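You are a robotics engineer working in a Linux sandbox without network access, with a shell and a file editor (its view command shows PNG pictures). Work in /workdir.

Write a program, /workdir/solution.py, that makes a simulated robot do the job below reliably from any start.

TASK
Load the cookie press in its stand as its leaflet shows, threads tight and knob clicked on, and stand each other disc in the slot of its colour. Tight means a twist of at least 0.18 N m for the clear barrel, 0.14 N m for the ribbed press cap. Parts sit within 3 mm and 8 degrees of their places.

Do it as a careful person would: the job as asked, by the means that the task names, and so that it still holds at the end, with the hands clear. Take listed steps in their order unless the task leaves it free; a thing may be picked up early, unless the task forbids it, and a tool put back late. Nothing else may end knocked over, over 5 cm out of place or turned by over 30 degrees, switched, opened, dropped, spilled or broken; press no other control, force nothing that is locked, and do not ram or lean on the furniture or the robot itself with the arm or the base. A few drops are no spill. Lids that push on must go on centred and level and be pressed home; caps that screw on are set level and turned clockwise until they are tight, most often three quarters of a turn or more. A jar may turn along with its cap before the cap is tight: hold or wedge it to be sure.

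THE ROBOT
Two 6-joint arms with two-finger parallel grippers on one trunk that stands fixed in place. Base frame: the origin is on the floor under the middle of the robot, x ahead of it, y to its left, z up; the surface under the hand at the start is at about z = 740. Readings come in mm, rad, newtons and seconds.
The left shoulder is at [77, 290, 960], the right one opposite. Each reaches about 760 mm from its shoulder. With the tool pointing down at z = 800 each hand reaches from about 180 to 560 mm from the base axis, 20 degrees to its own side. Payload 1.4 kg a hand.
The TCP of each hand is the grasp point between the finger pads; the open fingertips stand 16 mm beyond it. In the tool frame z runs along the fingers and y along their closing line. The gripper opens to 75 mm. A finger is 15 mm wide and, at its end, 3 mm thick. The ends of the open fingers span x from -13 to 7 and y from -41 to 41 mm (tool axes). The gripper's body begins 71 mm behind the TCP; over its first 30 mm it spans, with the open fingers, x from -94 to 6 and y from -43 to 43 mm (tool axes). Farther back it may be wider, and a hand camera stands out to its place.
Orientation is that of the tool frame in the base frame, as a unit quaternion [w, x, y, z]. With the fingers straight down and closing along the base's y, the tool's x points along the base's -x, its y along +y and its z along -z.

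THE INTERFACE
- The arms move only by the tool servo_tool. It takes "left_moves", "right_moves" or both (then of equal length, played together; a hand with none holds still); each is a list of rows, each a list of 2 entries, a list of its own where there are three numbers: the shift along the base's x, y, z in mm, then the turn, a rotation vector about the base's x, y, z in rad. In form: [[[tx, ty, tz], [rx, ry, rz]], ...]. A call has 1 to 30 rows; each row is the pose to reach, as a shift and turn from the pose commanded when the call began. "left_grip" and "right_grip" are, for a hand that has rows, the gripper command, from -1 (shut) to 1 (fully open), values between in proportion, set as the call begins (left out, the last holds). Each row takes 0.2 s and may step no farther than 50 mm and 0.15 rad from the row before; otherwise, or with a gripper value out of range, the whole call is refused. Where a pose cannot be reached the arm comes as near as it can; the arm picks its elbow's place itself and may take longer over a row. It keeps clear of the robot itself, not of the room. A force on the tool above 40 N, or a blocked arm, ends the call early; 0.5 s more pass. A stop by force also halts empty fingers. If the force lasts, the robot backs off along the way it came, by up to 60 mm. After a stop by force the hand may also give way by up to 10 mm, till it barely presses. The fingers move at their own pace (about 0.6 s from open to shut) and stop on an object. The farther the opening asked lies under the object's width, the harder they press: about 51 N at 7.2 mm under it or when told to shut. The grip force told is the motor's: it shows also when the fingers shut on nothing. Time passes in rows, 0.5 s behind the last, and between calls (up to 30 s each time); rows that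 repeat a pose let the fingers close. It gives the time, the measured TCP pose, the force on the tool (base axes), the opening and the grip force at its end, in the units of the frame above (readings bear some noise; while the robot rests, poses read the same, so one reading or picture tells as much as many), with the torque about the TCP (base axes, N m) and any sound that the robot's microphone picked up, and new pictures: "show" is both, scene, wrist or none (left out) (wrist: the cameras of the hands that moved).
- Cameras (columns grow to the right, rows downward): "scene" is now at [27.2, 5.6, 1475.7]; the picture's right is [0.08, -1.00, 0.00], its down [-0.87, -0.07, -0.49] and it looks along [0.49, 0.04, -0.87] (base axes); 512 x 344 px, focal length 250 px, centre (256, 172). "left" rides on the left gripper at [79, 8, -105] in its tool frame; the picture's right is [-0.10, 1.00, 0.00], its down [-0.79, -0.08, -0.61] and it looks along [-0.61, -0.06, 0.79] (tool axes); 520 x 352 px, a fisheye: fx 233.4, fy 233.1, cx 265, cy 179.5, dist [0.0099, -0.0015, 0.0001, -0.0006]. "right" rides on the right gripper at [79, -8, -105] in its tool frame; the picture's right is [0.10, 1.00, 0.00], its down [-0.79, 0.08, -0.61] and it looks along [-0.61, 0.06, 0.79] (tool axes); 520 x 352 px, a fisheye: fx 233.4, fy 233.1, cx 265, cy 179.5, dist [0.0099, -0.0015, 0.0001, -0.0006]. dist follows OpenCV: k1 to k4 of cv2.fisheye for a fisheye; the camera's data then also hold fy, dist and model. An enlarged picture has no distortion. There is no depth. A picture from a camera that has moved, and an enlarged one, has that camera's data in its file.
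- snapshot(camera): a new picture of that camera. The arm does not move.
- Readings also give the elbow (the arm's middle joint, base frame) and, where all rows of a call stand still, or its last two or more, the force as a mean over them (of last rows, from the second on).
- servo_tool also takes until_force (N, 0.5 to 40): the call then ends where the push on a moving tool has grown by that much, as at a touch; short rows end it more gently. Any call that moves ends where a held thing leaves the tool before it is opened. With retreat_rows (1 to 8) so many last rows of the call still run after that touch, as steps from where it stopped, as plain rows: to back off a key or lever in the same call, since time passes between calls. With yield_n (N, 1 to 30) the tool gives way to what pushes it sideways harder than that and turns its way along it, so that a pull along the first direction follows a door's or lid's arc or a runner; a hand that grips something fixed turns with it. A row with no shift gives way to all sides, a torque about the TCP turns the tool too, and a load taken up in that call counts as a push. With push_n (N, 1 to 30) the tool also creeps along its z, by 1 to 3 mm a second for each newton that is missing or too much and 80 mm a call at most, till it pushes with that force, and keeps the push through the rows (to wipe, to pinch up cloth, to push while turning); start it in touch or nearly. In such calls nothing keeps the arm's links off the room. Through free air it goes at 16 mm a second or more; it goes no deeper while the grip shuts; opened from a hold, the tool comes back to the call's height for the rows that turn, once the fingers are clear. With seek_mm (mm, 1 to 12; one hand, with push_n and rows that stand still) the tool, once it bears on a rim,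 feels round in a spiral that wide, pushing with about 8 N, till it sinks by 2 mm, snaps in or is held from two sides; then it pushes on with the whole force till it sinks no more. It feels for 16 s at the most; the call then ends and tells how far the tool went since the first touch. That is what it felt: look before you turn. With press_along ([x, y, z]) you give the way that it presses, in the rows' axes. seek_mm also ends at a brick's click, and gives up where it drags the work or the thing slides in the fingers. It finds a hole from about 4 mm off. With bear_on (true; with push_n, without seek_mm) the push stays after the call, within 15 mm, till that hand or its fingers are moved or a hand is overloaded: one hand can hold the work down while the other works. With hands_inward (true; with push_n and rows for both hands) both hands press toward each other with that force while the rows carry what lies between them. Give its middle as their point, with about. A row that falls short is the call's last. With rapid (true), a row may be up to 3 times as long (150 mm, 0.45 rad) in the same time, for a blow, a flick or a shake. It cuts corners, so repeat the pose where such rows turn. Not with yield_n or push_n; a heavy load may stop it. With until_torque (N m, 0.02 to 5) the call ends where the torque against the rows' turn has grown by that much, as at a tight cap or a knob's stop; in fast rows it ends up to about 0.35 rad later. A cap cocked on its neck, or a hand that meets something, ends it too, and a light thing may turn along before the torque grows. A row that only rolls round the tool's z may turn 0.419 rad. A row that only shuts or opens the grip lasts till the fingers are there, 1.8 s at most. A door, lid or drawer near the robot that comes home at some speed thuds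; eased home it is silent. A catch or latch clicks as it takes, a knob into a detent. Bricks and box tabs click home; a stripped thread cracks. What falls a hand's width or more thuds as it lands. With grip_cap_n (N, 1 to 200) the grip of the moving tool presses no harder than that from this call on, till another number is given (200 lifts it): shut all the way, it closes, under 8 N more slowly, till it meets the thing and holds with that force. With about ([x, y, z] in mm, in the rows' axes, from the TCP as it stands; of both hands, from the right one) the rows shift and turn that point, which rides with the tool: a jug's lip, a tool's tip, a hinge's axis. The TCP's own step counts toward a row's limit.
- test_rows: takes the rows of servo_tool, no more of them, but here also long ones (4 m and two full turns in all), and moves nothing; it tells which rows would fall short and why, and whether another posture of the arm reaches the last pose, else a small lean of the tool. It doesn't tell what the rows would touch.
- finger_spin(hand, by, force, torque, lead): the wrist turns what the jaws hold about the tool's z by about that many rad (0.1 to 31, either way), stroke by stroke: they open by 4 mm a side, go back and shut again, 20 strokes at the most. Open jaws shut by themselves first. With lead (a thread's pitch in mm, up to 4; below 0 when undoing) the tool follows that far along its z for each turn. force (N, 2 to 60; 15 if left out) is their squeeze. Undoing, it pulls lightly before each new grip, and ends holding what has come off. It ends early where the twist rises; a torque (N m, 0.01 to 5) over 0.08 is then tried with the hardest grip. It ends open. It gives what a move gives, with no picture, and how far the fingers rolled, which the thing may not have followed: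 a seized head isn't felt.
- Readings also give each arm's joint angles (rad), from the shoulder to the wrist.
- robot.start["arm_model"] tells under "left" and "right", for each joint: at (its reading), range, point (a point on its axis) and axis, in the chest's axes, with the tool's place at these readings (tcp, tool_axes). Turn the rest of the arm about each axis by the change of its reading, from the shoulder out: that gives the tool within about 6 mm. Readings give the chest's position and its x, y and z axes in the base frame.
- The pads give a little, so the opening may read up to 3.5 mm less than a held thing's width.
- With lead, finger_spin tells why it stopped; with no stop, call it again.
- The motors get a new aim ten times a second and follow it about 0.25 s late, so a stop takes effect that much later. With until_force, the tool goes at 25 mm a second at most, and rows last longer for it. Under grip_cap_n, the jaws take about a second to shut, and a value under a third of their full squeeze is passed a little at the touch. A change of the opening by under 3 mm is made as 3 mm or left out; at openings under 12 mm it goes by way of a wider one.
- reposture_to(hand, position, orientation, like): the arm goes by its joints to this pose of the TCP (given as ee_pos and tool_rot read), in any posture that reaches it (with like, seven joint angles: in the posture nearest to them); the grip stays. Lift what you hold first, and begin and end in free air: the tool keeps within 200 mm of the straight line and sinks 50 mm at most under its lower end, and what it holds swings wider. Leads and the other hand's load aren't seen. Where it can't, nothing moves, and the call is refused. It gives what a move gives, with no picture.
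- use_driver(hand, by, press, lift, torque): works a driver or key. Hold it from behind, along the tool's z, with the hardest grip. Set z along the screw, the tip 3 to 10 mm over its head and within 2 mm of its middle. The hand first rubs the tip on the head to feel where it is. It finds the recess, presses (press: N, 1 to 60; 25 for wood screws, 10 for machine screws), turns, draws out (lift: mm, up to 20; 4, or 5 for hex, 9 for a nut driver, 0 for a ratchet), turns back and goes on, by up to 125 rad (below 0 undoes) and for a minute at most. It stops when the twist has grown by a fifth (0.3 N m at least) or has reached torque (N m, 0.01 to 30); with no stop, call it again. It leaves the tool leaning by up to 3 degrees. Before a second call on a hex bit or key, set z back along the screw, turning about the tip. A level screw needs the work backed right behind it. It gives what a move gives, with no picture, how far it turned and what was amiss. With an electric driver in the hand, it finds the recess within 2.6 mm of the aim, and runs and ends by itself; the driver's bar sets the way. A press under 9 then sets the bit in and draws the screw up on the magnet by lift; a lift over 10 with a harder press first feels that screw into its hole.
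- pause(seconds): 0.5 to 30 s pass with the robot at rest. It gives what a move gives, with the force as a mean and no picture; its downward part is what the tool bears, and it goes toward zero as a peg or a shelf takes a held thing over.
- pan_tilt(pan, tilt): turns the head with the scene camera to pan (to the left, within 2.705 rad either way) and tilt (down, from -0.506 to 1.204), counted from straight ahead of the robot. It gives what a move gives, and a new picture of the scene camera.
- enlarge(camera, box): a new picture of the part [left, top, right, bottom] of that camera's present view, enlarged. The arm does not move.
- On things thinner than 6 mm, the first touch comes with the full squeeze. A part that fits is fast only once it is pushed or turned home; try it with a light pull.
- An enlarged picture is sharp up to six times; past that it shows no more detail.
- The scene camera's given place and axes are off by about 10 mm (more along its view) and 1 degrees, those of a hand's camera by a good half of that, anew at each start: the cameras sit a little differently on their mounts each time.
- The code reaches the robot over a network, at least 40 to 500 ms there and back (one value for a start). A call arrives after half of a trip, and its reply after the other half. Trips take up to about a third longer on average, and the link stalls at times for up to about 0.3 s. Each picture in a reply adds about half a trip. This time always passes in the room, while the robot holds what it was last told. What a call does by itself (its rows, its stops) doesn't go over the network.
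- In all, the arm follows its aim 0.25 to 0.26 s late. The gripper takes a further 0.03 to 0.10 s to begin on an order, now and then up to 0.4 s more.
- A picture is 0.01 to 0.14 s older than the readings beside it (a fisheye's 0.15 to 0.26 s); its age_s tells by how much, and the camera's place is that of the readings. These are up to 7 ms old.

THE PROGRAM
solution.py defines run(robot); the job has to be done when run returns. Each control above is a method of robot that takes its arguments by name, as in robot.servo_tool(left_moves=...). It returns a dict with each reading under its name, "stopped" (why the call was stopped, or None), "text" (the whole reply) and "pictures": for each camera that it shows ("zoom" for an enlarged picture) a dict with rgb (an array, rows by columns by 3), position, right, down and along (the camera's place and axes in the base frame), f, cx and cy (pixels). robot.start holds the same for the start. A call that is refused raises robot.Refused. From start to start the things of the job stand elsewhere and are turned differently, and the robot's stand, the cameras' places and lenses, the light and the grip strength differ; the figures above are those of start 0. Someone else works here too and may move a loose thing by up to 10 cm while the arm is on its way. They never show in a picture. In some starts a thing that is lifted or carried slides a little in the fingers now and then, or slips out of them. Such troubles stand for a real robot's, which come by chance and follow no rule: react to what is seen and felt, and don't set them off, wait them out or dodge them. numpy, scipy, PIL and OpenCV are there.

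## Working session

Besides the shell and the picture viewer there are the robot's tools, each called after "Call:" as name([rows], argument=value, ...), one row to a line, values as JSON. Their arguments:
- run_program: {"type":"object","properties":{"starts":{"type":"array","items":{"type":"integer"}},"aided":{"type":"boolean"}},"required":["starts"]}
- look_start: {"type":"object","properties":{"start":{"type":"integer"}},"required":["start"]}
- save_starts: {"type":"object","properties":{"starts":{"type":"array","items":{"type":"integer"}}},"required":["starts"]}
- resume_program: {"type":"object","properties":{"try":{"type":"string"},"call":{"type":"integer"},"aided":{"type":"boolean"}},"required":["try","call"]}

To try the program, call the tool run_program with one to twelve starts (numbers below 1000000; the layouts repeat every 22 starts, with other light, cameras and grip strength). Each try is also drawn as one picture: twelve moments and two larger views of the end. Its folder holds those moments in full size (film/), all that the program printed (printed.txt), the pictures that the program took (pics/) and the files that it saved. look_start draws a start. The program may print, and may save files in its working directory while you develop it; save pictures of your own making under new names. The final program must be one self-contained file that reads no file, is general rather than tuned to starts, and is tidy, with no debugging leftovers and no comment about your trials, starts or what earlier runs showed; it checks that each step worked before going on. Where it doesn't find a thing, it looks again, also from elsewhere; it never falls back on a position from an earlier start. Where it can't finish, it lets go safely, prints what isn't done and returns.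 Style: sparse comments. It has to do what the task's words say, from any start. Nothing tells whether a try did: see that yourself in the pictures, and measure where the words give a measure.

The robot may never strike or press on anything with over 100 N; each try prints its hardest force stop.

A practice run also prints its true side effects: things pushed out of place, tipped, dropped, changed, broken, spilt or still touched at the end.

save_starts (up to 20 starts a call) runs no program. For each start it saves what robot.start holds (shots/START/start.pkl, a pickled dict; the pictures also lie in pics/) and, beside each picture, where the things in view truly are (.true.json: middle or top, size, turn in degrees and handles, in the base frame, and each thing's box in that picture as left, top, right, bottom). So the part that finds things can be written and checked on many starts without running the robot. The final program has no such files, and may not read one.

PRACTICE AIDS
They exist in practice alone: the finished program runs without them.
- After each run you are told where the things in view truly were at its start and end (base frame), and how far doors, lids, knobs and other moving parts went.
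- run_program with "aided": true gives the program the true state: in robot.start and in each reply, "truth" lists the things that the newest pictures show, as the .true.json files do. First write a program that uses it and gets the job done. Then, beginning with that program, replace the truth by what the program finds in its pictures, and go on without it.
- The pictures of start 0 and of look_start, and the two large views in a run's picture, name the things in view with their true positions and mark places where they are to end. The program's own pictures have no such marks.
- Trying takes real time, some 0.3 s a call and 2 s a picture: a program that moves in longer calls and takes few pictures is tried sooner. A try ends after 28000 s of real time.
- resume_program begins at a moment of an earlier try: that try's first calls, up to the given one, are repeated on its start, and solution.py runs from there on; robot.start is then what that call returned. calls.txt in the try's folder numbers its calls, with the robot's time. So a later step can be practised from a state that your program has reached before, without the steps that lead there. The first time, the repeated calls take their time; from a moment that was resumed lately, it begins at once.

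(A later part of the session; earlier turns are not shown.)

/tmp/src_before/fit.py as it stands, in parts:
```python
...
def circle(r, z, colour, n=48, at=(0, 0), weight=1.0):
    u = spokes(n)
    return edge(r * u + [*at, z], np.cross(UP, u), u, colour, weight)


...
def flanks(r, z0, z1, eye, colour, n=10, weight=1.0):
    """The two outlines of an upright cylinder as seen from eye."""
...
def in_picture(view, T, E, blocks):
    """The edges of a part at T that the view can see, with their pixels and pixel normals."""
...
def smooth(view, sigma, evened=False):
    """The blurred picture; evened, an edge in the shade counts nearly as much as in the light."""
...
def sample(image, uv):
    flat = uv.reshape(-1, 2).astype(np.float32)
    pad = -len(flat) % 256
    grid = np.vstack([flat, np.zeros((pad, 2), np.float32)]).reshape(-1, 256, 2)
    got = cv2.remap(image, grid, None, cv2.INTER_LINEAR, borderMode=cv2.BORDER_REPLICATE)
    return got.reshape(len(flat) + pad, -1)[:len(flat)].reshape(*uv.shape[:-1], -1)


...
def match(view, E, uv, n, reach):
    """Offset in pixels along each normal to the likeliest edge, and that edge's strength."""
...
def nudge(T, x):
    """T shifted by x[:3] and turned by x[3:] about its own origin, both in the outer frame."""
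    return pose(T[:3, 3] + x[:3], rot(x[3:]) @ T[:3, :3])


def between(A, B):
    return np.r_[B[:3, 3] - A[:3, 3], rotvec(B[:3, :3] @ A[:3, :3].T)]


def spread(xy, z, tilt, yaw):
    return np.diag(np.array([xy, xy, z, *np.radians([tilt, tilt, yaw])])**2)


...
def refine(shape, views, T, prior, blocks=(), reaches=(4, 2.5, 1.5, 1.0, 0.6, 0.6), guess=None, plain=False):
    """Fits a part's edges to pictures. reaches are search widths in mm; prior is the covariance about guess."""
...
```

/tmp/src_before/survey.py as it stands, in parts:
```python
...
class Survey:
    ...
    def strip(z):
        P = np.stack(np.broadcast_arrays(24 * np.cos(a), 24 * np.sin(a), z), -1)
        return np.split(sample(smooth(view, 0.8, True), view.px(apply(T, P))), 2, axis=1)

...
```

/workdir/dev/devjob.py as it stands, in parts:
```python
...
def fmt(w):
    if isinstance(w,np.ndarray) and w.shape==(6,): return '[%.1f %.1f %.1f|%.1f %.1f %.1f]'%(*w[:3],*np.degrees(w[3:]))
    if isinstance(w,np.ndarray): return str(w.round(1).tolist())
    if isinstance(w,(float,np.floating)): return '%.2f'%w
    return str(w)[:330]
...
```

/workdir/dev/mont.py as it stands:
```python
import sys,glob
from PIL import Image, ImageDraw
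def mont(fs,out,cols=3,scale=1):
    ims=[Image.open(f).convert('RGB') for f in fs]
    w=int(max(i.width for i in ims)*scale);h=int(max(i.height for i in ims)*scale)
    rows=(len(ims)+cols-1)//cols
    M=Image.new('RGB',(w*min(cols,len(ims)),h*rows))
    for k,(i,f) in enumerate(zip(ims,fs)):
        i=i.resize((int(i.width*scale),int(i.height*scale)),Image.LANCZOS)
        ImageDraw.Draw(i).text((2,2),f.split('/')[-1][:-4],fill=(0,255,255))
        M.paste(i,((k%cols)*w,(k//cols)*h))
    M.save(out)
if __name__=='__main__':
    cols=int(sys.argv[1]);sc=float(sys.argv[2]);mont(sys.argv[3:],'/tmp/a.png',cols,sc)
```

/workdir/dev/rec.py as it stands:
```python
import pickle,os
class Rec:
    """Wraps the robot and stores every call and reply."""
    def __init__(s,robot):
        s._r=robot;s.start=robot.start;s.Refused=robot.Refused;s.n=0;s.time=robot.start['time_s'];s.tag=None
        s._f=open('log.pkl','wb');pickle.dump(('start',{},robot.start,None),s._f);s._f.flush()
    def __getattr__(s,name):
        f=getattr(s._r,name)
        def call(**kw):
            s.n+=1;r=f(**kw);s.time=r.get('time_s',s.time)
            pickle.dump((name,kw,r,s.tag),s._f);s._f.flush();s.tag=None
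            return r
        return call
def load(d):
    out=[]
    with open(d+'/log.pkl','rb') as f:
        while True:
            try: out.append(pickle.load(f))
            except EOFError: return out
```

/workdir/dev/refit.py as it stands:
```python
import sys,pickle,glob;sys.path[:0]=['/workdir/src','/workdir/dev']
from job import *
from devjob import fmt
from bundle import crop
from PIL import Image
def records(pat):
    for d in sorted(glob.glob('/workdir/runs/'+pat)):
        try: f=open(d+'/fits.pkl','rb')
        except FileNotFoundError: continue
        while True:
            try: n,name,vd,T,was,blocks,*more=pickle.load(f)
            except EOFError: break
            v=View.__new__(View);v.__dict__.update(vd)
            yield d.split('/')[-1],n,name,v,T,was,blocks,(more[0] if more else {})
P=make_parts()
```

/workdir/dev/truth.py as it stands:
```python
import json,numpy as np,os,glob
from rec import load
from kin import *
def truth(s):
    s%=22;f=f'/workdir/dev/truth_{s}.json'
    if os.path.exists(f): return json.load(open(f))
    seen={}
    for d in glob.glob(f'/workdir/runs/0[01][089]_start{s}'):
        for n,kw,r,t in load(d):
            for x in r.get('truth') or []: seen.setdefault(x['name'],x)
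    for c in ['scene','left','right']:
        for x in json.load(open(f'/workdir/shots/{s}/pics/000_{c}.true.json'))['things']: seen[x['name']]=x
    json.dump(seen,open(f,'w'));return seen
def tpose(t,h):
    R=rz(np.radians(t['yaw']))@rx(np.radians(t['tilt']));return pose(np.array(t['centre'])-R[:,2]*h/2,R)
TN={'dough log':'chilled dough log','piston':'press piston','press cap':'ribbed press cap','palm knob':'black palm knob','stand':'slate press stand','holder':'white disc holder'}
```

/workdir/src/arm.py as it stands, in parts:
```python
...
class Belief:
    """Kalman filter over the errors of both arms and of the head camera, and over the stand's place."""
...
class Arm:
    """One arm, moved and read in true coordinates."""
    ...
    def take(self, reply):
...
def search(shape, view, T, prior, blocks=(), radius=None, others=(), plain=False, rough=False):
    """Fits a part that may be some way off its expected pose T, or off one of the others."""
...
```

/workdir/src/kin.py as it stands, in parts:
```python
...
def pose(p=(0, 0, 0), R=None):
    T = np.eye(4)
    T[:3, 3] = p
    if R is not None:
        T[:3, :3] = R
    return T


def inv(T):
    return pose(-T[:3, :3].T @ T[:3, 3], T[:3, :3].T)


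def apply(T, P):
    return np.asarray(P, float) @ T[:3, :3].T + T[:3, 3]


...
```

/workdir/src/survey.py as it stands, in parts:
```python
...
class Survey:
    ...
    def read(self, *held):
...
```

```bash
cd /workdir && . dev/env && cat > dev/tr.py <<'E'
import sys,numpy as np
from rec import load
log=load('/workdir/runs/'+sys.argv[1]);a,b=int(sys.argv[2]),int(sys.argv[3]);side=sys.argv[4]
for i in range(a,min(b+1,len(log))):
    k,kw,r,t=log[i]
    tr=[x for x in r.get('truth') or [] if any(n in x['name'] for n in sys.argv[5:])]
    print(i,k[:5],r.get(side+'_ee_pos',''),r.get(side+'_width',''),r.get(side+'_force',''),' '.join('%s%s t%s'%(x['name'][:5],[int(c) for c in x['centre']],x.get('tilt')) for x in tr),(r.get('stopped') or '')[:30])
E
python3 dev/tr.py 025_start38 83 108 left barrel; ls runs/025_start38/fits | grep -E '^(084|091|098|100)'; python3 dev/mont.py 4 0.8 runs/025_start38/fits/{084,091,098,100}*barrel*
```

```text
83 servo [452.8, 294.8, 838.8] 45.9 [0.0, 1.4, 2.7] clear[464, 295, 809] t1 
84 enlar    clear[464, 295, 809] t1 
85 servo [456.5, 293.9, 818.7] 45.8 [-2.8, 1.6, 2.6] clear[466, 295, 789] t2 
86 servo [462.4, 293.2, 817.1] 45.8 [-2.2, 0.5, 6.0] clear[473, 295, 788] t1 
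87 servo [463.1, 294.4, 817.9] 45.8 [1.1, -0.4, 1.8] clear[474, 295, 788] t1 
88 servo [463.0, 294.4, 817.9] 66.9 [0.2, 0.0, -1.2] clear[473, 295, 787] t0 
89 servo [462.8, 294.1, 883.6] 66.9 [0.4, -0.1, -3.6] clear[473, 295, 787] t0 
90 servo [472.6, 294.9, 878.3] 66.9 [0.7, -0.2, 1.9] clear[473, 295, 787] t0 
91 enlar    clear[473, 295, 787] t0 
92 servo [472.2, 296.0, 859.1] 66.9 [0.7, -1.2, 1.7] clear[473, 295, 787] t0 
93 servo [472.7, 294.9, 830.7] 66.9 [0.2, 0.4, 2.2] clear[473, 295, 787] t0 
94 servo [472.5, 294.6, 831.2] 66.9 [-0.6, 0.3, -1.1] clear[473, 295, 787] t0 
95 servo [473.0, 295.1, 831.1] 45.8 [-0.4, -0.3, 0.7] clear[473, 295, 788] t0 
96 servo [471.9, 295.5, 878.9] 45.3 [0.4, 0.7, -2.7] clear[473, 294, 814] t1 
97 servo [404.4, 43.0, 901.4] 45.3 [-5.1, 3.6, -2.2] clear[406, 50, 835] t1 
98 enlar    clear[406, 50, 835] t1 
99 servo [406.0, 42.4, 895.7] 45.3 [3.6, -2.1, 4.6] clear[409, 48, 830] t2 
100 enlar    clear[409, 48, 830] t2 
101 servo [406.6, 42.7, 895.6] 45.3 [1.5, -1.4, 4.5] clear[409, 48, 830] t2 
102 servo [406.9, 42.8, 895.6] 45.3 [1.8, -0.7, 4.7] clear[409, 48, 830] t2 
103 servo [407.8, 43.3, 895.7] 45.3 [1.7, -1.0, 5.0] clear[410, 47, 830] t2 
104 servo [408.5, 42.8, 896.0] 45.3 [1.5, -1.0, 6.1] clear[410, 47, 830] t2 
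105 servo [408.9, 42.9, 896.0] 45.3 [-2.2, 1.9, 4.4] clear[410, 47, 830] t1 
106 servo [411.6, 40.8, 897.2] 45.3 [2.4, -2.7, 6.8] clear[412, 46, 831] t1 
107 servo [412.0, 39.9, 895.2] 45.3 [-5.9, 4.1, 12.0] clear[412, 45, 831] t1 
108 servo [405.2, 46.1, 905.5] 45.3 [-5.6, 4.0, -1.4] clear[404, 53, 840] t4 
084_24_held_clear_barrel.jpg
091_25_clear_barrel.jpg
098_26_held_clear_barrel.jpg
098_27_stand.jpg
100_28_held_clear_barrel.jpg
100_29_stand.jpg
```

View /tmp/a.png

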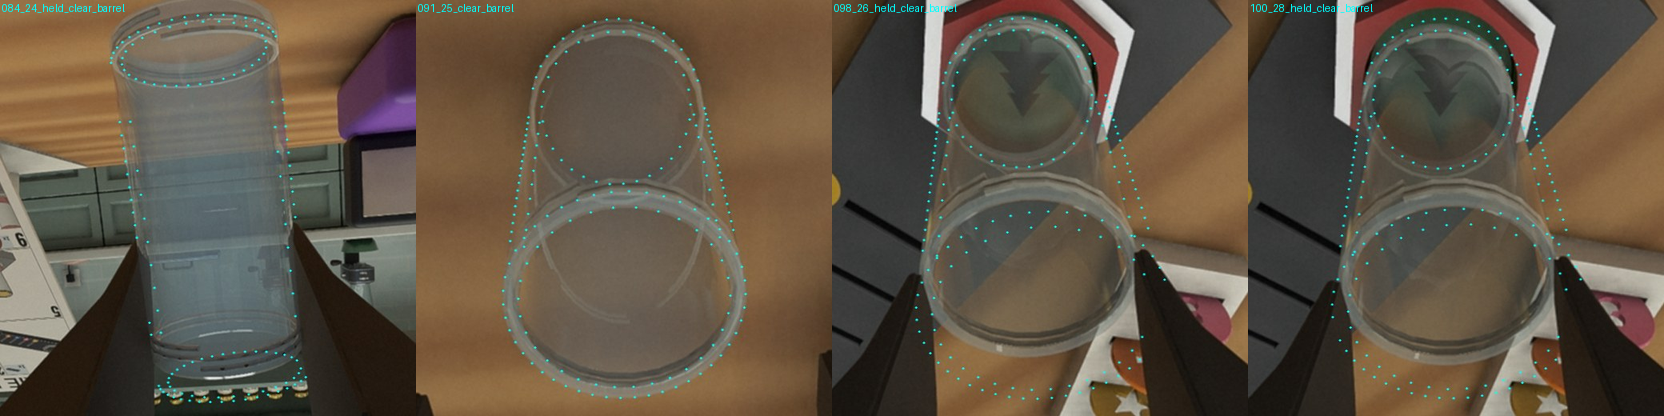

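```bash
cd /workdir && . dev/env && python3 dev/tr.py 025_start35 105 112 left barrel; python3 dev/tr.py 025_start37 197 203 right dough;  python3 dev/tr.py 025_start41 240 246 right dough; python3 - <<'E'
from rec import load
import numpy as np
for s,i,side in((35,109,'left'),(37,200,'right'),(41,244,'right')):
    log=load('/workdir/runs/025_start%d'%s)
    for k in (i-2,i-1,i):
        n,kw,r,t=log[k];print(s,k,n,len(kw.get(side+'_moves',[])),r['time_s'],{a:b for a,b in kw.items() if 'moves' not in a})
print(log[244][2]['text'])
E
python3 dev/mont.py 2 1 runs/025_start41/pics/*scene* 2>/dev/null; ls runs/025_start41/pics | tail -8
```

```text
105 servo [443.1, 278.7, 827.5] 67.1 [6.7, -0.1, -1.5] clear[443, 279, 787] t0 
106 servo [440.1, 278.7, 827.6] 67.1 [0.7, -0.5, -0.8] clear[443, 279, 787] t0 
107 servo [439.1, 278.9, 827.4] 46.0 [1.4, 0.1, -0.4] clear[443, 279, 788] t0 
108 servo [439.3, 278.8, 876.8] 46.0 [1.9, 0.7, -2.9] clear[443, 279, 836] t0 
109 servo [426.7, 124.9, 895.7] 4.7 [5.2, -2.5, 0.1] clear[441, 181, 787] t0 stopped in row 6 (left hand): 
110 repos [426.7, 125.1, 895.5] 0.0 [-0.3, 0.8, -0.2] clear[441, 181, 787] t0 
111 servo [426.1, 125.3, 919.8] 0.0 [0.0, -0.7, -1.4] clear[441, 181, 787] t0 
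112 servo [124.1, 464.1, 1022.0] 0.0 [-0.3, -0.6, -2.0] clear[441, 181, 787] t0 
197 servo [450.6, -201.4, 802.8] 58.0 [-0.2, 0.1, 2.2] chill[457, -205, 765] t0 dough[325, -285, 742] t0 
198 servo [452.0, -203.1, 803.5] 58.0 [1.6, -0.1, 1.2] chill[457, -205, 765] t0 dough[325, -285, 742] t0 
199 servo [452.4, -203.0, 803.7] 37.4 [-0.7, 0.1, -0.6] chill[457, -205, 765] t0 dough[325, -285, 742] t0 
200 servo [454.5, -202.3, 842.9] 8.5 [-0.4, 0.0, -0.2] chill[456, -207, 765] t0 dough[325, -285, 742] t0 stopped in row 4 (right hand):
201 repos [454.4, -201.8, 842.9] 0.0 [0.7, -0.5, -0.2] chill[456, -207, 765] t0 dough[325, -285, 742] t0 
202 servo [455.4, -201.6, 868.1] 0.0 [0.4, -0.1, -4.1] chill[456, -207, 765] t0 dough[325, -285, 742] t0 
203 servo [123.3, -464.3, 1020.3] 0.0 [0.9, -1.5, -1.7] chill[456, -207, 765] t0 dough[325, -285, 742] t0 
240 servo [314.2, -213.9, 793.6] 57.8 [-0.4, -1.2, 1.8] chill[317, -215, 765] t0 dough[375, -435, 742] t0 
241 servo [314.4, -214.1, 793.8] 57.8 [1.7, 0.0, 0.4] chill[317, -215, 765] t0 dough[375, -435, 742] t0 
242 servo [314.5, -214.8, 793.7] 37.4 [1.9, 0.8, -0.5] chill[317, -216, 765] t0 dough[375, -435, 742] t0 
243 servo [314.4, -214.0, 833.4] 37.4 [2.8, -1.0, -4.7] chill[317, -216, 804] t0 dough[375, -435, 742] t0 
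244 servo [456.0, -84.0, 950.0] 16.2 [5.7, 1.7, 2.8] chill[410, -184, 781] t90 stopped in row 9 (right hand):
245 repos [456.2, -84.6, 949.3] 0.0 [-7.7, -4.5, -4.4] chill[410, -184, 781] t90 
246 servo [456.8, -85.1, 973.7] 0.0 [-6.5, -3.5, -3.2] chill[410, -184, 781] t90 
35 107 servo_tool 1 184.0 {'grip_cap_n': 40, 'left_grip': -1.0}
35 108 servo_tool 4 185.6 {}
35 109 servo_tool 8 188.1 {}
37 198 servo_tool 1 340.2 {}
37 199 servo_tool 1 342.5 {'grip_cap_n': 4, 'right_grip': -1.0}
37 200 servo_tool 4 345.3 {}
41 242 servo_tool 1 522.8 {'grip_cap_n': 4, 'right_grip': -1.0}
41 243 servo_tool 4 524.3 {}
41 244 servo_tool 10 527.4 {}
time_s: 527.4
left_ee_pos: [122.9, 466.1, 1022.6]
left_tool_rot: [0.034, -0.568, 0.822, 0.027]
left_force: [-1.0, -0.2, -0.3]
left_wrist_torque: [-0.03, -0.01, -0.03]
left_width: 67.3
left_grasp_force: 0.0
left_joint angles: [-1.204, -0.255, 0.0, 1.866, 1.443, 1.578, 0.003]
left_elbow: [42.9, 256.9, 1216.1]
right_ee_pos: [456.0, -84.0, 950.0]
right_tool_rot: [0.136, -0.272, 0.951, 0.051]
right_force: [5.7, 1.7, 2.8]
right_wrist_torque: [-0.02, 0.14, -0.09]
right_width: 16.2
right_grasp_force: 0.0
right_joint angles: [0.49, 0.618, 0.0, 1.124, 1.11, 1.529, -0.061]
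right_elbow: [211.9, -219.0, 1175.1]
right joints allow a turn about the tool's z of: [2.094, -1.92]
chest position: [0.0, -0.1, 959.9]
chest axes: [[1.0, 0.0, 0.0], [0.0, 1.0, 0.0], [0.0, 0.0, 1.0]]
head pan, tilt: [-0.002, 1.028]
heard: thud
stopped in row 9 (right hand): the held thing left the tool; the commanded pose is now the measured one
290_zoom.json
290_zoom.png
291_scene.json
291_scene.png
292_zoom.json
292_zoom.png
293_zoom.json
293_zoom.png
```

```bash
cd /workdir && . dev/env && cat > /tmp/k2.py <<'E'
import sys;sys.path[:0]=['/workdir/src','/workdir/dev']
from arm import *
from rec import load
import re,glob
np.set_printoptions(precision=0,suppress=True,linewidth=200)
for d in sorted(glob.glob('/workdir/runs/025_start*')):
  L=load(d);N=open(d+'/notes.txt').read().split('\n')
  want=[int(l.split()[0]) for l in N if re.match(r' *\d+ +\d+ pressed \d.*snap',l) or 'blocked' in l]
  if 'start23' in d: want+=[368,369,386]
  if not want: continue
  class R: start=L[0][2]
  pl=[l for l in N if 'plan palm knob' in l][-1].split();side=pl[5];a=Arm(R,side,Belief());cmd=None
  for i,(n,kw,r,t) in enumerate(L):
        if n=='reposture_to' and kw['hand']==side:
            w,x,y,z=kw['orientation'];cmd=pose(kw['position'],Rotation.from_quat([x,y,z,w]).as_matrix());continue
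        elif n=='servo_tool' and side+'_moves' in kw:
            cmd=nudge(cmd,np.ravel(kw[side+'_moves'][-1]))
        else: continue
        a.take(r)
        if i in want:
            e=between(a.read,cmd);l=[l for l in N if l.split()[:1]==[str(i)]][0]
            print(d[-7:],i,pl[7],'dq',(ik(side,cmd)[0]-a.q)*1000,'err %.0f mm %.0f mrad'%(np.linalg.norm(e[:3]),1000*np.linalg.norm(e[3:])),'spare %.0f'%ik(side,cmd)[1],l[10:75])
E
python3 /tmp/k2.py
```

```text
start23 368 44 dq [  5. 103.  76. 154.  -3.   2.] err 110 mm 333 mrad spare 39 pressed 15 [-4.1 0.4 -5.7|0.3 1.5 -0.1] [0.9, -1.1, 15.9] []
start23 369 44 dq [  1. 101.  74. 174.  -1.   2.] err 112 mm 350 mrad spare 40 pressed 18 [-4.9 0.6 -5.8|0.2 1.3 -0.1] [4.4, -1.4, 16.2] []
start23 370 44 dq [  1. 142.  90. 230.  -4.   0.] err 147 mm 461 mrad spare 41 TROUBLE stopped in row 4 (left hand): the arm was blocked; the co
start23 386 44 dq [  5.  82.  52. 159.  -2.   1.] err 96 mm 293 mrad spare 67 pressed 11 [-3.2 -0.2 -4.7|0.1 0.7 -0.2] [4.3, -1.3, 12.4] ['stop
start23 387 44 dq [  2. 101.  62. 193.   2.  -1.] err 116 mm 355 mrad spare 66 TROUBLE stopped in row 4 (left hand): the arm was blocked; the co
start23 407 44 dq [  0. 131.  70. 245.  -0.  -3.] err 144 mm 446 mrad spare 70 TROUBLE stopped in row 4 (left hand): the arm was blocked; the co
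start24 268 24 dq [  0. 115.  74. 119.  -9.  -3.] err 95 mm 309 mrad spare 65 pressed 18 [-3.1 -1.7 -5.4|-0.7 0.9 -0.1] [0.6, 1.1, 19.2] ['hear
start25 289 32 dq [  2.  91.  69. 164.   5.  -2.] err 92 mm 324 mrad spare 147 pressed 22 [-3.1 1.4 -3.3|0.4 0.8 0.1] [0.3, -0.9, 16.6] ['heard:
start28 270 32 dq [ -8. 103.  82. 164.  -7.   5.] err 104 mm 350 mrad spare 141 pressed 18 [-3.3 -0.5 -4.6|-0.4 1.3 0.0] [-3.2, -0.8, 20.2] ['hea
start29 288 32 dq [ -4.  94.  61. 164.   3.  -1.] err 86 mm 320 mrad spare 210 pressed 18 [-3.8 3.0 -4.8|0.6 0.9 0.2] [0.9, -0.4, 19.8] ['heard:
start31 287 32 dq [ -3. 101.  77. 169.   2.  -2.] err 101 mm 345 mrad spare 151 pressed 18 [-3.4 -2.4 -5.0|-0.8 0.9 0.1] [-1.4, -1.0, 18.3] ['hea
start35 279 24 dq [  5.  97.  74.  85. -12.  -0.] err 75 mm 255 mrad spare 129 pressed 18 [-1.9 0.9 -2.2|0.3 0.7 -0.1] [-2.9, 0.0, 19.2] ['heard
start37 338 32 dq [ -2. 117.  82. 216. -20.   5.] err 124 mm 414 mrad spare 84 pressed 22 [-4.5 -4.2 -8.0|-1.3 1.2 0.1] [-1.4, -1.0, 17.9] ['hea
start39 354 8 dq [-2. 97. 62. -1. 15.  3.] err 57 mm 159 mrad spare 76 pressed 18 [-1.1 0.9 -3.6|0.4 0.4 -0.0] [-2.5, 1.5, 19.0] ['heard
start40 305 24 dq [ -9. 104.  60. 117. -26.   4.] err 89 mm 282 mrad spare 48 pressed 15 [-3.6 -2.1 -5.5|-0.8 0.9 0.1] [-1.4, -0.5, 16.9] ['hea
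```

```bash
cd /workdir && . dev/env && cat > dev/slides.py <<'E'
import sys,glob,re;sys.path[:0]=['/workdir/src']
from kin import *
from rec import load
from truth import TN
for d in sorted(g for p in sys.argv[1:] for g in glob.glob('/workdir/runs/'+p)):
    log=load(d);out=[];N=[l.split() for l in open(d+'/notes.txt')]
    for j,w in enumerate(N):
        if w[2]=='plan':
            k=3 if w[3]=='piston' else 4;name=' '.join(w[3:k+1]);side=w[k+1];kind=w[k+2]
        if w[2]=='gripped':
            i=int(w[0]);rel=[]
            for n,kw,r,t in log[i:i+5]:
                x=[x for x in r.get('truth') or [] if x['name']==TN.get(name,name)]
                if side+'_ee_pos' in r and x:
                    ww,*v=r[side+'_tool_rot'];T=pose(r[side+'_ee_pos'],Rotation.from_quat([*v,ww]).as_matrix())
                    rel.append(apply(inv(T),x[0]['centre']))
                if r.get('stopped') or len(rel)>2 or n=='enlarge': break
            if len(rel)>1:
                m=[np.linalg.norm(p-rel[0]) for p in rel[1:]]
                if max(m)>4.5: out.append('%d %s/%s %s'%(i,name.split()[-1 if 'disc' not in name else 0],kind,np.round(m).astype(int).tolist()))
    print(d.split('/')[-1],'; '.join(out))
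E
python3 dev/slides.py '024_*' '025_*'
```

```text
024_start0 26 ring/above [1, 5]; 49 tree/above [1, 12]; 76 star/faces [1, 9]; 98 fish/faces [1, 8]; 117 shell/faces [2, 9]; 140 barrel/side [1, 7]; 154 barrel/above [2, 5]; 205 log/above [1, 5]; 315 star/faces [0, 5]; 386 heart/faces [1, 8]
024_start10 171 log/above [1, 7]; 193 piston/above [2, 8]; 262 knob/above [2, 6]
024_start11 27 ring/above [2, 5]; 115 barrel/above [1, 143]; 201 log/above [1, 5]; 397 star/faces [1, 6]
024_start12 85 barrel/side [1, 16]; 297 heart/faces [2, 12]; 319 fish/faces [1, 14]; 368 shell/faces [0, 5]
024_start13 
024_start14 26 ring/above [2, 11]; 56 tree/above [1, 9]; 90 barrel/side [0, 10]; 158 log/above [1, 5]; 207 cap/above [2, 7]; 259 knob/above [1, 7]; 312 heart/faces [1, 5]; 338 fish/faces [1, 5]; 359 shell/faces [1, 5]
024_start2 
024_start20 26 ring/above [1, 8]; 51 tree/above [1, 7]; 81 barrel/side [1, 9]; 96 barrel/above [1, 5]; 236 knob/above [1, 5]; 286 heart/faces [1, 5]; 307 fish/faces [1, 5]; 326 shell/faces [2, 6]
024_start4 129 barrel/side [1, 6]; 214 log/above [1, 5]; 236 piston/above [1, 6]; 394 fish/rim [0, 12]
024_start5 52 tree/above [2, 8]; 81 barrel/side [1, 8]; 96 barrel/above [2, 10]; 168 piston/above [1, 5]; 191 cap/above [2, 25]; 255 knob/above [4, 10]; 312 heart/faces [1, 5]; 353 shell/faces [1, 5]
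024_start7 
024_start8 109 fish/faces [1, 5]; 138 barrel/side [2, 6]; 155 barrel/above [2, 7]; 198 log/above [1, 5]
025_start23 78 barrel/above [1, 8]; 384 knob/above [3, 6]; 403 knob/above [2, 6]
025_start24 86 barrel/side [1, 7]; 151 log/above [1, 7]; 202 cap/above [2, 8]; 254 knob/above [1, 7]; 304 heart/faces [1, 6]; 347 shell/faces [2, 6]
025_start25 180 log/above [1, 16]; 300 heart/faces [1, 5]; 368 fish/faces [2, 13]
025_start28 95 barrel/side [1, 9]; 181 piston/above [1, 5]; 200 cap/above [2, 6]; 365 shell/faces [1, 5]
025_start29 90 barrel/side [2, 40]; 160 log/above [1, 19]; 181 piston/above [2, 10]; 206 cap/above [2, 12]; 270 knob/above [2, 8]; 357 fish/faces [2, 8]; 382 shell/faces [1, 11]
025_start31 83 barrel/side [1, 6]; 98 barrel/above [1, 5]; 165 log/above [1, 6]
025_start35 25 ring/above [2, 5]; 77 barrel/side [1, 7]; 91 barrel/side [1, 18]; 107 barrel/above [1, 91]; 175 log/above [2, 5]; 195 piston/above [1, 7]; 220 cap/above [1, 5]; 264 knob/above [1, 7]; 297 star/faces [7, 9]
025_start37 61 tree/above [1, 7]; 138 barrel/side [1, 10]; 199 log/above [39]; 212 log/above [1, 13]; 233 piston/above [1, 8]; 257 cap/above [3, 6]; 308 knob/above [2, 16]; 351 heart/faces [2, 13]; 457 fish/faces [1, 6]
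025_start38 32 ring/above [2, 6]; 52 tree/above [1, 10]; 81 barrel/side [2, 7]; 95 barrel/above [22, 24]
025_start39 25 ring/above [2, 5]; 85 tree/above [1, 7]; 111 star/faces [2, 5]; 157 shell/faces [2, 5]; 180 barrel/side [1, 12]; 194 barrel/above [2, 6]; 248 log/above [1, 7]; 427 heart/faces [2, 7]
025_start40 160 log/above [1, 10]; 189 piston/above [1, 14]; 219 cap/above [2, 10]; 275 knob/above [1, 10]; 315 star/faces [2, 11]; 340 heart/faces [2, 11]; 368 fish/faces [1, 13]; 394 shell/faces [2, 10]
025_start41 78 tree/above [1, 6]; 152 barrel/side [1, 8]; 168 barrel/side [1, 13]; 242 log/above [1, 179]
```

```bash
cd /workdir && . dev/env && grep -H ' held ' runs/02[45]_*/notes.txt | grep -v TROUBLE | grep -v start38 | python3 -c "
import sys,re
for l in sys.stdin:
    v=[float(a) for a in re.search(r'\[(.*)\]',l)[1].replace('|',' ').split()]
    if max(map(abs,v[:3]))>3 or max(map(abs,v[3:]))>4: print(l[5:].replace('/notes.txt','').strip()[:120])
"; python3 dev/tr.py 025_start29 89 99 right barrel;  python3 dev/tr.py 024_start5 190 200 left cap;  python3 dev/tr.py 024_start5 190 200 right cap
```

```text
024_start10:196   353 held piston sup 0.89/96 [-2.3 0.9 6.9|-0.9 -1.1 -0.0]
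024_start12:102   173 held clear barrel sup 0.47/82 [2.1 1.8 -3.9|0.4 -0.7 -0.0]
024_start12:104   175 held clear barrel sup 0.51/89 [0.3 -0.0 3.7|0.0 -0.3 -0.0]
024_start5:258   447 held palm knob sup 0.85/55 [0.8 0.6 -6.1|1.4 -1.6 0.1]
025_start29: 93   186 held clear barrel sup 0.44/65 [1.5 3.3 0.0|-0.9 -0.3 0.0]
025_start29:184   393 held piston sup 0.81/91 [-1.7 1.1 6.5|-0.5 -1.4 0.0]
89 servo [265.4, -42.3, 779.4] 67.0 [-1.1, 0.5, 0.0] clear[261, -34, 764] t90 
90 servo [266.6, -41.5, 779.4] 46.2 [-0.1, -0.2, 0.8] clear[262, -34, 764] t90 
91 servo [266.3, -42.2, 841.0] 46.2 [-0.6, 0.2, -2.6] clear[262, -33, 824] t90 
92 servo [274.7, -10.2, 848.5] 46.2 [0.7, -0.3, 3.1] clear[283, -14, 806] t2 
93 enlar    clear[283, -14, 806] t2 
94 servo [276.5, -17.4, 830.4] 46.2 [0.5, 1.2, 3.5] clear[285, -20, 788] t2 
95 servo [278.0, -12.3, 829.9] 46.0 [0.1, -2.4, 7.1] clear[289, -16, 788] t2 
96 servo [278.9, -12.2, 830.9] 46.0 [-0.3, -1.1, -3.0] clear[289, -16, 788] t2 
97 servo [279.2, -12.6, 830.7] 67.0 [0.6, -0.4, -0.3] clear[289, -15, 787] t0 
98 servo [277.9, -12.2, 892.2] 67.0 [0.0, -0.8, -3.8] clear[289, -15, 787] t0 
99 servo [122.5, -462.5, 1019.6] 67.0 [1.1, -0.5, -2.0] clear[289, -15, 787] t0 
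190 servo [220.1, -59.1, 757.4] 74.9 [-0.6, 1.9, 0.1] ribbe[235, -43, 748] t0 
191 servo [219.9, -59.6, 757.3] 56.9 [0.2, -1.3, -0.4] ribbe[236, -42, 749] t0 
192 servo [221.4, -60.0, 802.0] 56.9 [-0.1, 0.2, -2.3] ribbe[237, -43, 792] t0 
193 servo [374.4, 21.4, 935.7] 56.9 [4.5, -7.2, 0.8] ribbe[382, 34, 924] t1 
194 enlar    ribbe[382, 34, 924] t1 
195 servo [375.3, 23.5, 916.8] 56.9 [4.4, -6.2, 0.6] ribbe[383, 36, 904] t1 
196 enlar    ribbe[383, 36, 904] t1 
197 servo [376.1, 24.3, 916.6] 56.9 [2.7, -5.5, 0.1] ribbe[383, 37, 904] t1 
198 servo [375.9, 24.2, 916.5] 56.9 [1.3, -1.8, -1.3] ribbe[383, 37, 904] t1 
199 servo [376.0, 23.2, 916.5] 56.9 [2.1, -2.1, -1.0] ribbe[384, 36, 904] t1 
200 servo [375.2, 23.2, 917.4] 56.9 [4.2, -5.8, 0.4] ribbe[384, 37, 905] t1 
190 servo [124.9, -464.0, 1020.1] 30.7 [2.0, -1.3, 1.8] ribbe[235, -43, 748] t0 
191 servo [124.9, -464.0, 1020.0] 30.7 [0.7, -1.2, 0.3] ribbe[236, -42, 749] t0 
192 servo [124.8, -463.9, 1020.0] 30.7 [0.5, -2.6, 0.6] ribbe[237, -43, 792] t0 
193 servo [124.8, -463.8, 1020.0] 30.7 [1.5, -1.5, 1.2] ribbe[382, 34, 924] t1 
194 enlar    ribbe[382, 34, 924] t1 
195 servo [124.7, -463.8, 1019.9] 30.7 [2.0, -2.2, 0.7] ribbe[383, 36, 904] t1 
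196 enlar    ribbe[383, 36, 904] t1 
197 servo [124.7, -463.7, 1019.9] 30.7 [0.8, -1.6, 0.6] ribbe[383, 37, 904] t1 
198 servo [124.7, -463.7, 1019.9] 30.7 [1.1, -1.7, 0.9] ribbe[383, 37, 904] t1 
199 servo [124.7, -463.7, 1019.9] 30.7 [0.9, -2.6, 0.6] ribbe[384, 36, 904] t1 
200 servo [124.6, -463.8, 1019.6] 30.7 [2.3, -1.6, 1.1] ribbe[384, 37, 905] t1 
```

```bash
cd /workdir && . dev/env && cat > /tmp/b.py <<'E'
from refit import *
R=[r for r in records('02[45]_*') if 'barrel' in r[2] and 'start38' not in r[0] and abs(r[4][2,2])>0.9]
print(len(R))
rs=np.arange(18,27.1,0.5)
for name in ('held clear barrel','clear barrel','seated clear barrel'):
    out={}
    for d,n,nm,v,T,was,blocks,m in R:
        if nm!=name: continue
        eye=apply(inv(T),v.T[:3,3]);side=abs(eye[2]-47)<60
        for label,f in (('flank',lambda r:flanks(r,12,83,eye,ANY,18)),('top',lambda r:circle(r,95,ANY)),('foot',lambda r:circle(r,0,ANY))):
            row=[]
            for r in rs:
                E,uv,nn=in_picture(v,T,f(r),blocks)
                if len(E)<5: row.append(np.nan);continue
                im=smooth(v,0.9,True);row.append(np.median(np.linalg.norm(sample(im,uv-1.5*nn)-sample(im,uv+1.5*nn),axis=1)))
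            out.setdefault((side,label),[]).append(row)
    for k,a in out.items(): print(name[:6],k,len(a),np.nanmean(a,0).round().astype(int))
print(rs)
E
python3 /tmp/b.py 2>&1 | grep -v Warn
```

```text
  for k,a in out.items(): print(name[:6],k,len(a),np.nanmean(a,0).round().astype(int))
  for k,a in out.items(): print(name[:6],k,len(a),np.nanmean(a,0).round().astype(int))
99
held c (np.True_, 'flank') 13 [  5   6   6   7   9  11  16  13  13  15  17  17  35  23   9   5   6   6   5]
held c (np.True_, 'top') 13 [ 37  37  36  38  40  39  41  41  42  40  40  45  47  44  42  36  32  32  32]
held c (np.True_, 'foot') 13 [  8   9   9  11  14  17  18  16  14  12  15  21  28  19  11   9   8   7   7]
held c (np.False_, 'flank') 47 [  8   9  10  13  13  13  17  13  13  13  13  17  28  16   4   3   2   3   2]
held c (np.False_, 'top') 47 [  8  11  12  14  16  23  34  18  15  12  15  25  39  26  15  13  13  12  11]
held c (np.False_, 'foot') 47 [  5   6   7   9  13  20  27  20  11  11  15  27  38  28  14  12  12  11  11]
clear  (np.False_, 'flank') 19 [  7   8  10  10   9   8  10  10  11  12  10  17  25  10   4   2   2   2   2]
clear  (np.False_, 'top') 19 [  4   5   6   7   8  14  31  24  17  12  13  27  37  25  10   6   5   5   5]
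clear  (np.False_, 'foot') 19 [  3   3   3   4   4   7  13  13  11  15  17  21  36  23  13  12  10   9   8]
seated (np.False_, 'flank') 20 [  8   8   9  11  11  11  17  15  15  17  19  22  40  24   6   3   3   3   3]
seated (np.False_, 'top') 20 [  7   8   9  10  12  20  42  21  13  17  15  22  34  20   8   6   4   4   4]
seated (np.False_, 'foot') 20 [                   4                    5                    6                    6                    8                   11                   13                   12                    9
                   15                   21                   19                   15                   19                   27                   20 -9223372036854775808 -9223372036854775808
 -9223372036854775808]
[ 18.   18.5  19.   19.5  20.   20.5  21.   21.5  22.   22.5  23.   23.5  24.   24.5  25.   25.5  26.   26.5  27. ]
```

```bash
cd /workdir && . dev/env && grep -E '^(18[6-9]|19[0-9]|20[0-5]) ' runs/024_start10/notes.txt | cut -c1-110; python3 dev/tr.py 024_start10 192 195 left piston; python3 dev/mont.py 4 0.8 runs/024_start10/fits/{18*_piston,196*piston}* runs/025_start29/fits/{175*piston,184*piston}*
```

```text
187   340 piston sup 0.48/66 [0.7 -7.2 0.9|-0.2 -0.1 -0.0]
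192   346 at grasp [-0.7 -0.1 0.2|0.2 0.0 -0.0]
193   348 gripped 10.80 26.10 [-0.5 -0.9 0.2|-0.1 -0.0 0.1]
196   353 slid 26 96
196   353 held piston sup 0.89/96 [-2.3 0.9 6.9|-0.9 -1.1 -0.0]
196   353 stand sup 0.66/269 [0.4 2.0 -1.1|0.2 0.1 0.4]
198   356 held piston sup 0.81/88 [-0.0 0.1 0.1|-0.2 -0.3 -0.0]
198   356 stand sup 0.70/287 [-0.5 -0.1 -0.6|0.0 0.0 0.1]
200   358 poised 0.41 [0.1 0.5 6.8|-0.7 -1.2 0.0]
201   361 dipped [0.6 0.5 -7.1|0.1 0.1 0.1] [-0.7, 1.0, 0.4]
202   363 down [0.5 -0.4 0.5|-0.1 -0.1 -0.1] [0.5, 0.0, 2.3] []
203   365 pressed [0.4 -0.6 -0.5|-0.1 -0.1 0.0] [-1.2, 0.9, 4.9] []
192 servo [265.8, -205.1, 805.4] 31.0 [-1.0, 0.8, 0.5] press[263, -206, 779] t0 
193 servo [266.0, -205.9, 805.4] 10.8 [0.7, -2.8, -0.1] press[262, -207, 779] t1 
194 servo [265.3, -202.3, 852.4] 10.8 [0.3, 0.1, -4.1] press[260, -203, 825] t1 
195 servo [411.8, 127.8, 959.3] 10.8 [3.8, -2.9, 0.9] press[407, 125, 940] t1 
```

View /tmp/a.png

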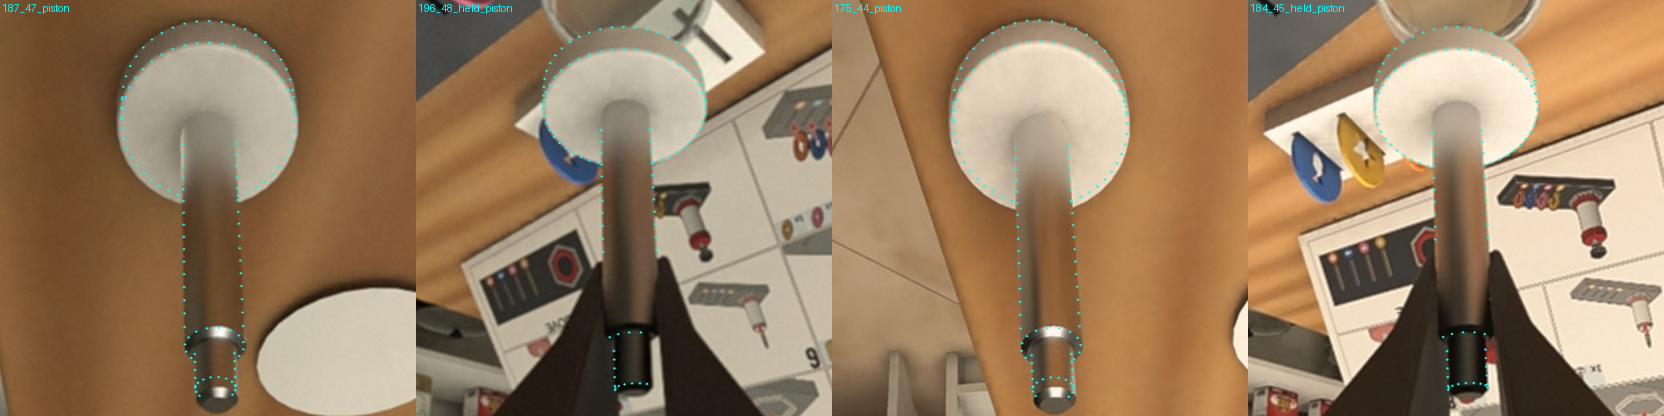

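```bash
cd /workdir && . dev/env && cat > /tmp/b.py <<'E'
from refit import *
for d,n,nm,v,T,was,blocks,m in records('02[45]_*'):
    if nm not in P or m.get('prior') is None or (nm=='clear barrel' and abs(T[2,2])<0.5): continue
    pr=m['prior'];sh=P[nm].shape
    ray=(T[:3,3]-v.T[:3,3]);ray/=np.linalg.norm(ray)
    f0=refine(sh,[v],T,pr,blocks,(0.5,),was)
    loose=pr+spread(0,6,1.5,0)
    fs=[refine(sh,[v],pose(k*ray)@T,loose,blocks,(2.5,1.8,1.2,0.8,0.5,0.5),was) for k in (-10,-5,0,5,10)]
    f=max(fs,key=lambda f:f.count)
    if np.linalg.norm(between(T,f.T)[:3])>2.5 and f.count>f0.count*1.05:
        print(d[2:],n,nm[:8],'sd',np.sqrt(np.diag(pr))[2].round(1),np.degrees(np.sqrt(np.diag(pr))[3:5]).round(1),f0.count,'->',f.count,'%.2f'%f.support,fmt(between(T,f.T)),'first',fmt(between(was,T)))
E
python3 /tmp/b.py 2>&1 | cut -c1-170
```

```text
4_start10 187 piston sd 2.5 [ 0.5  0.5] 66 -> 111 0.81 [-0.9 3.7 6.1|-1.3 0.2 -0.0] first [0.7 -7.2 0.9|-0.2 -0.1 -0.0]
5_start29 175 piston sd 2.6 [ 0.5  0.5] 60 -> 114 0.84 [0.0 3.3 5.8|-1.3 0.6 0.0] first [-3.5 -2.4 1.0|-0.2 0.2 -0.0]
5_start31 154 dough lo sd 2.7 [ 5.  5.] 12 -> 19 0.14 [-7.2 1.7 6.6|1.3 -1.1 0.0] first [18.9 2.4 3.9|-0.3 2.7 0.0]
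5_start38 313 clear ba sd 2.0 [ 0.5  0.5] 52 -> 109 0.58 [-3.9 0.5 12.0|0.4 -0.5 0.0] first [3.0 0.1 0.7|-0.0 -0.3 -0.0]
5_start40 185 piston sd 2.0 [ 0.4  0.5] 65 -> 123 0.89 [1.7 -0.3 -2.4|-1.2 -0.7 -0.2] first [-3.5 -6.2 -2.7|-0.1 0.5 0.2]
```

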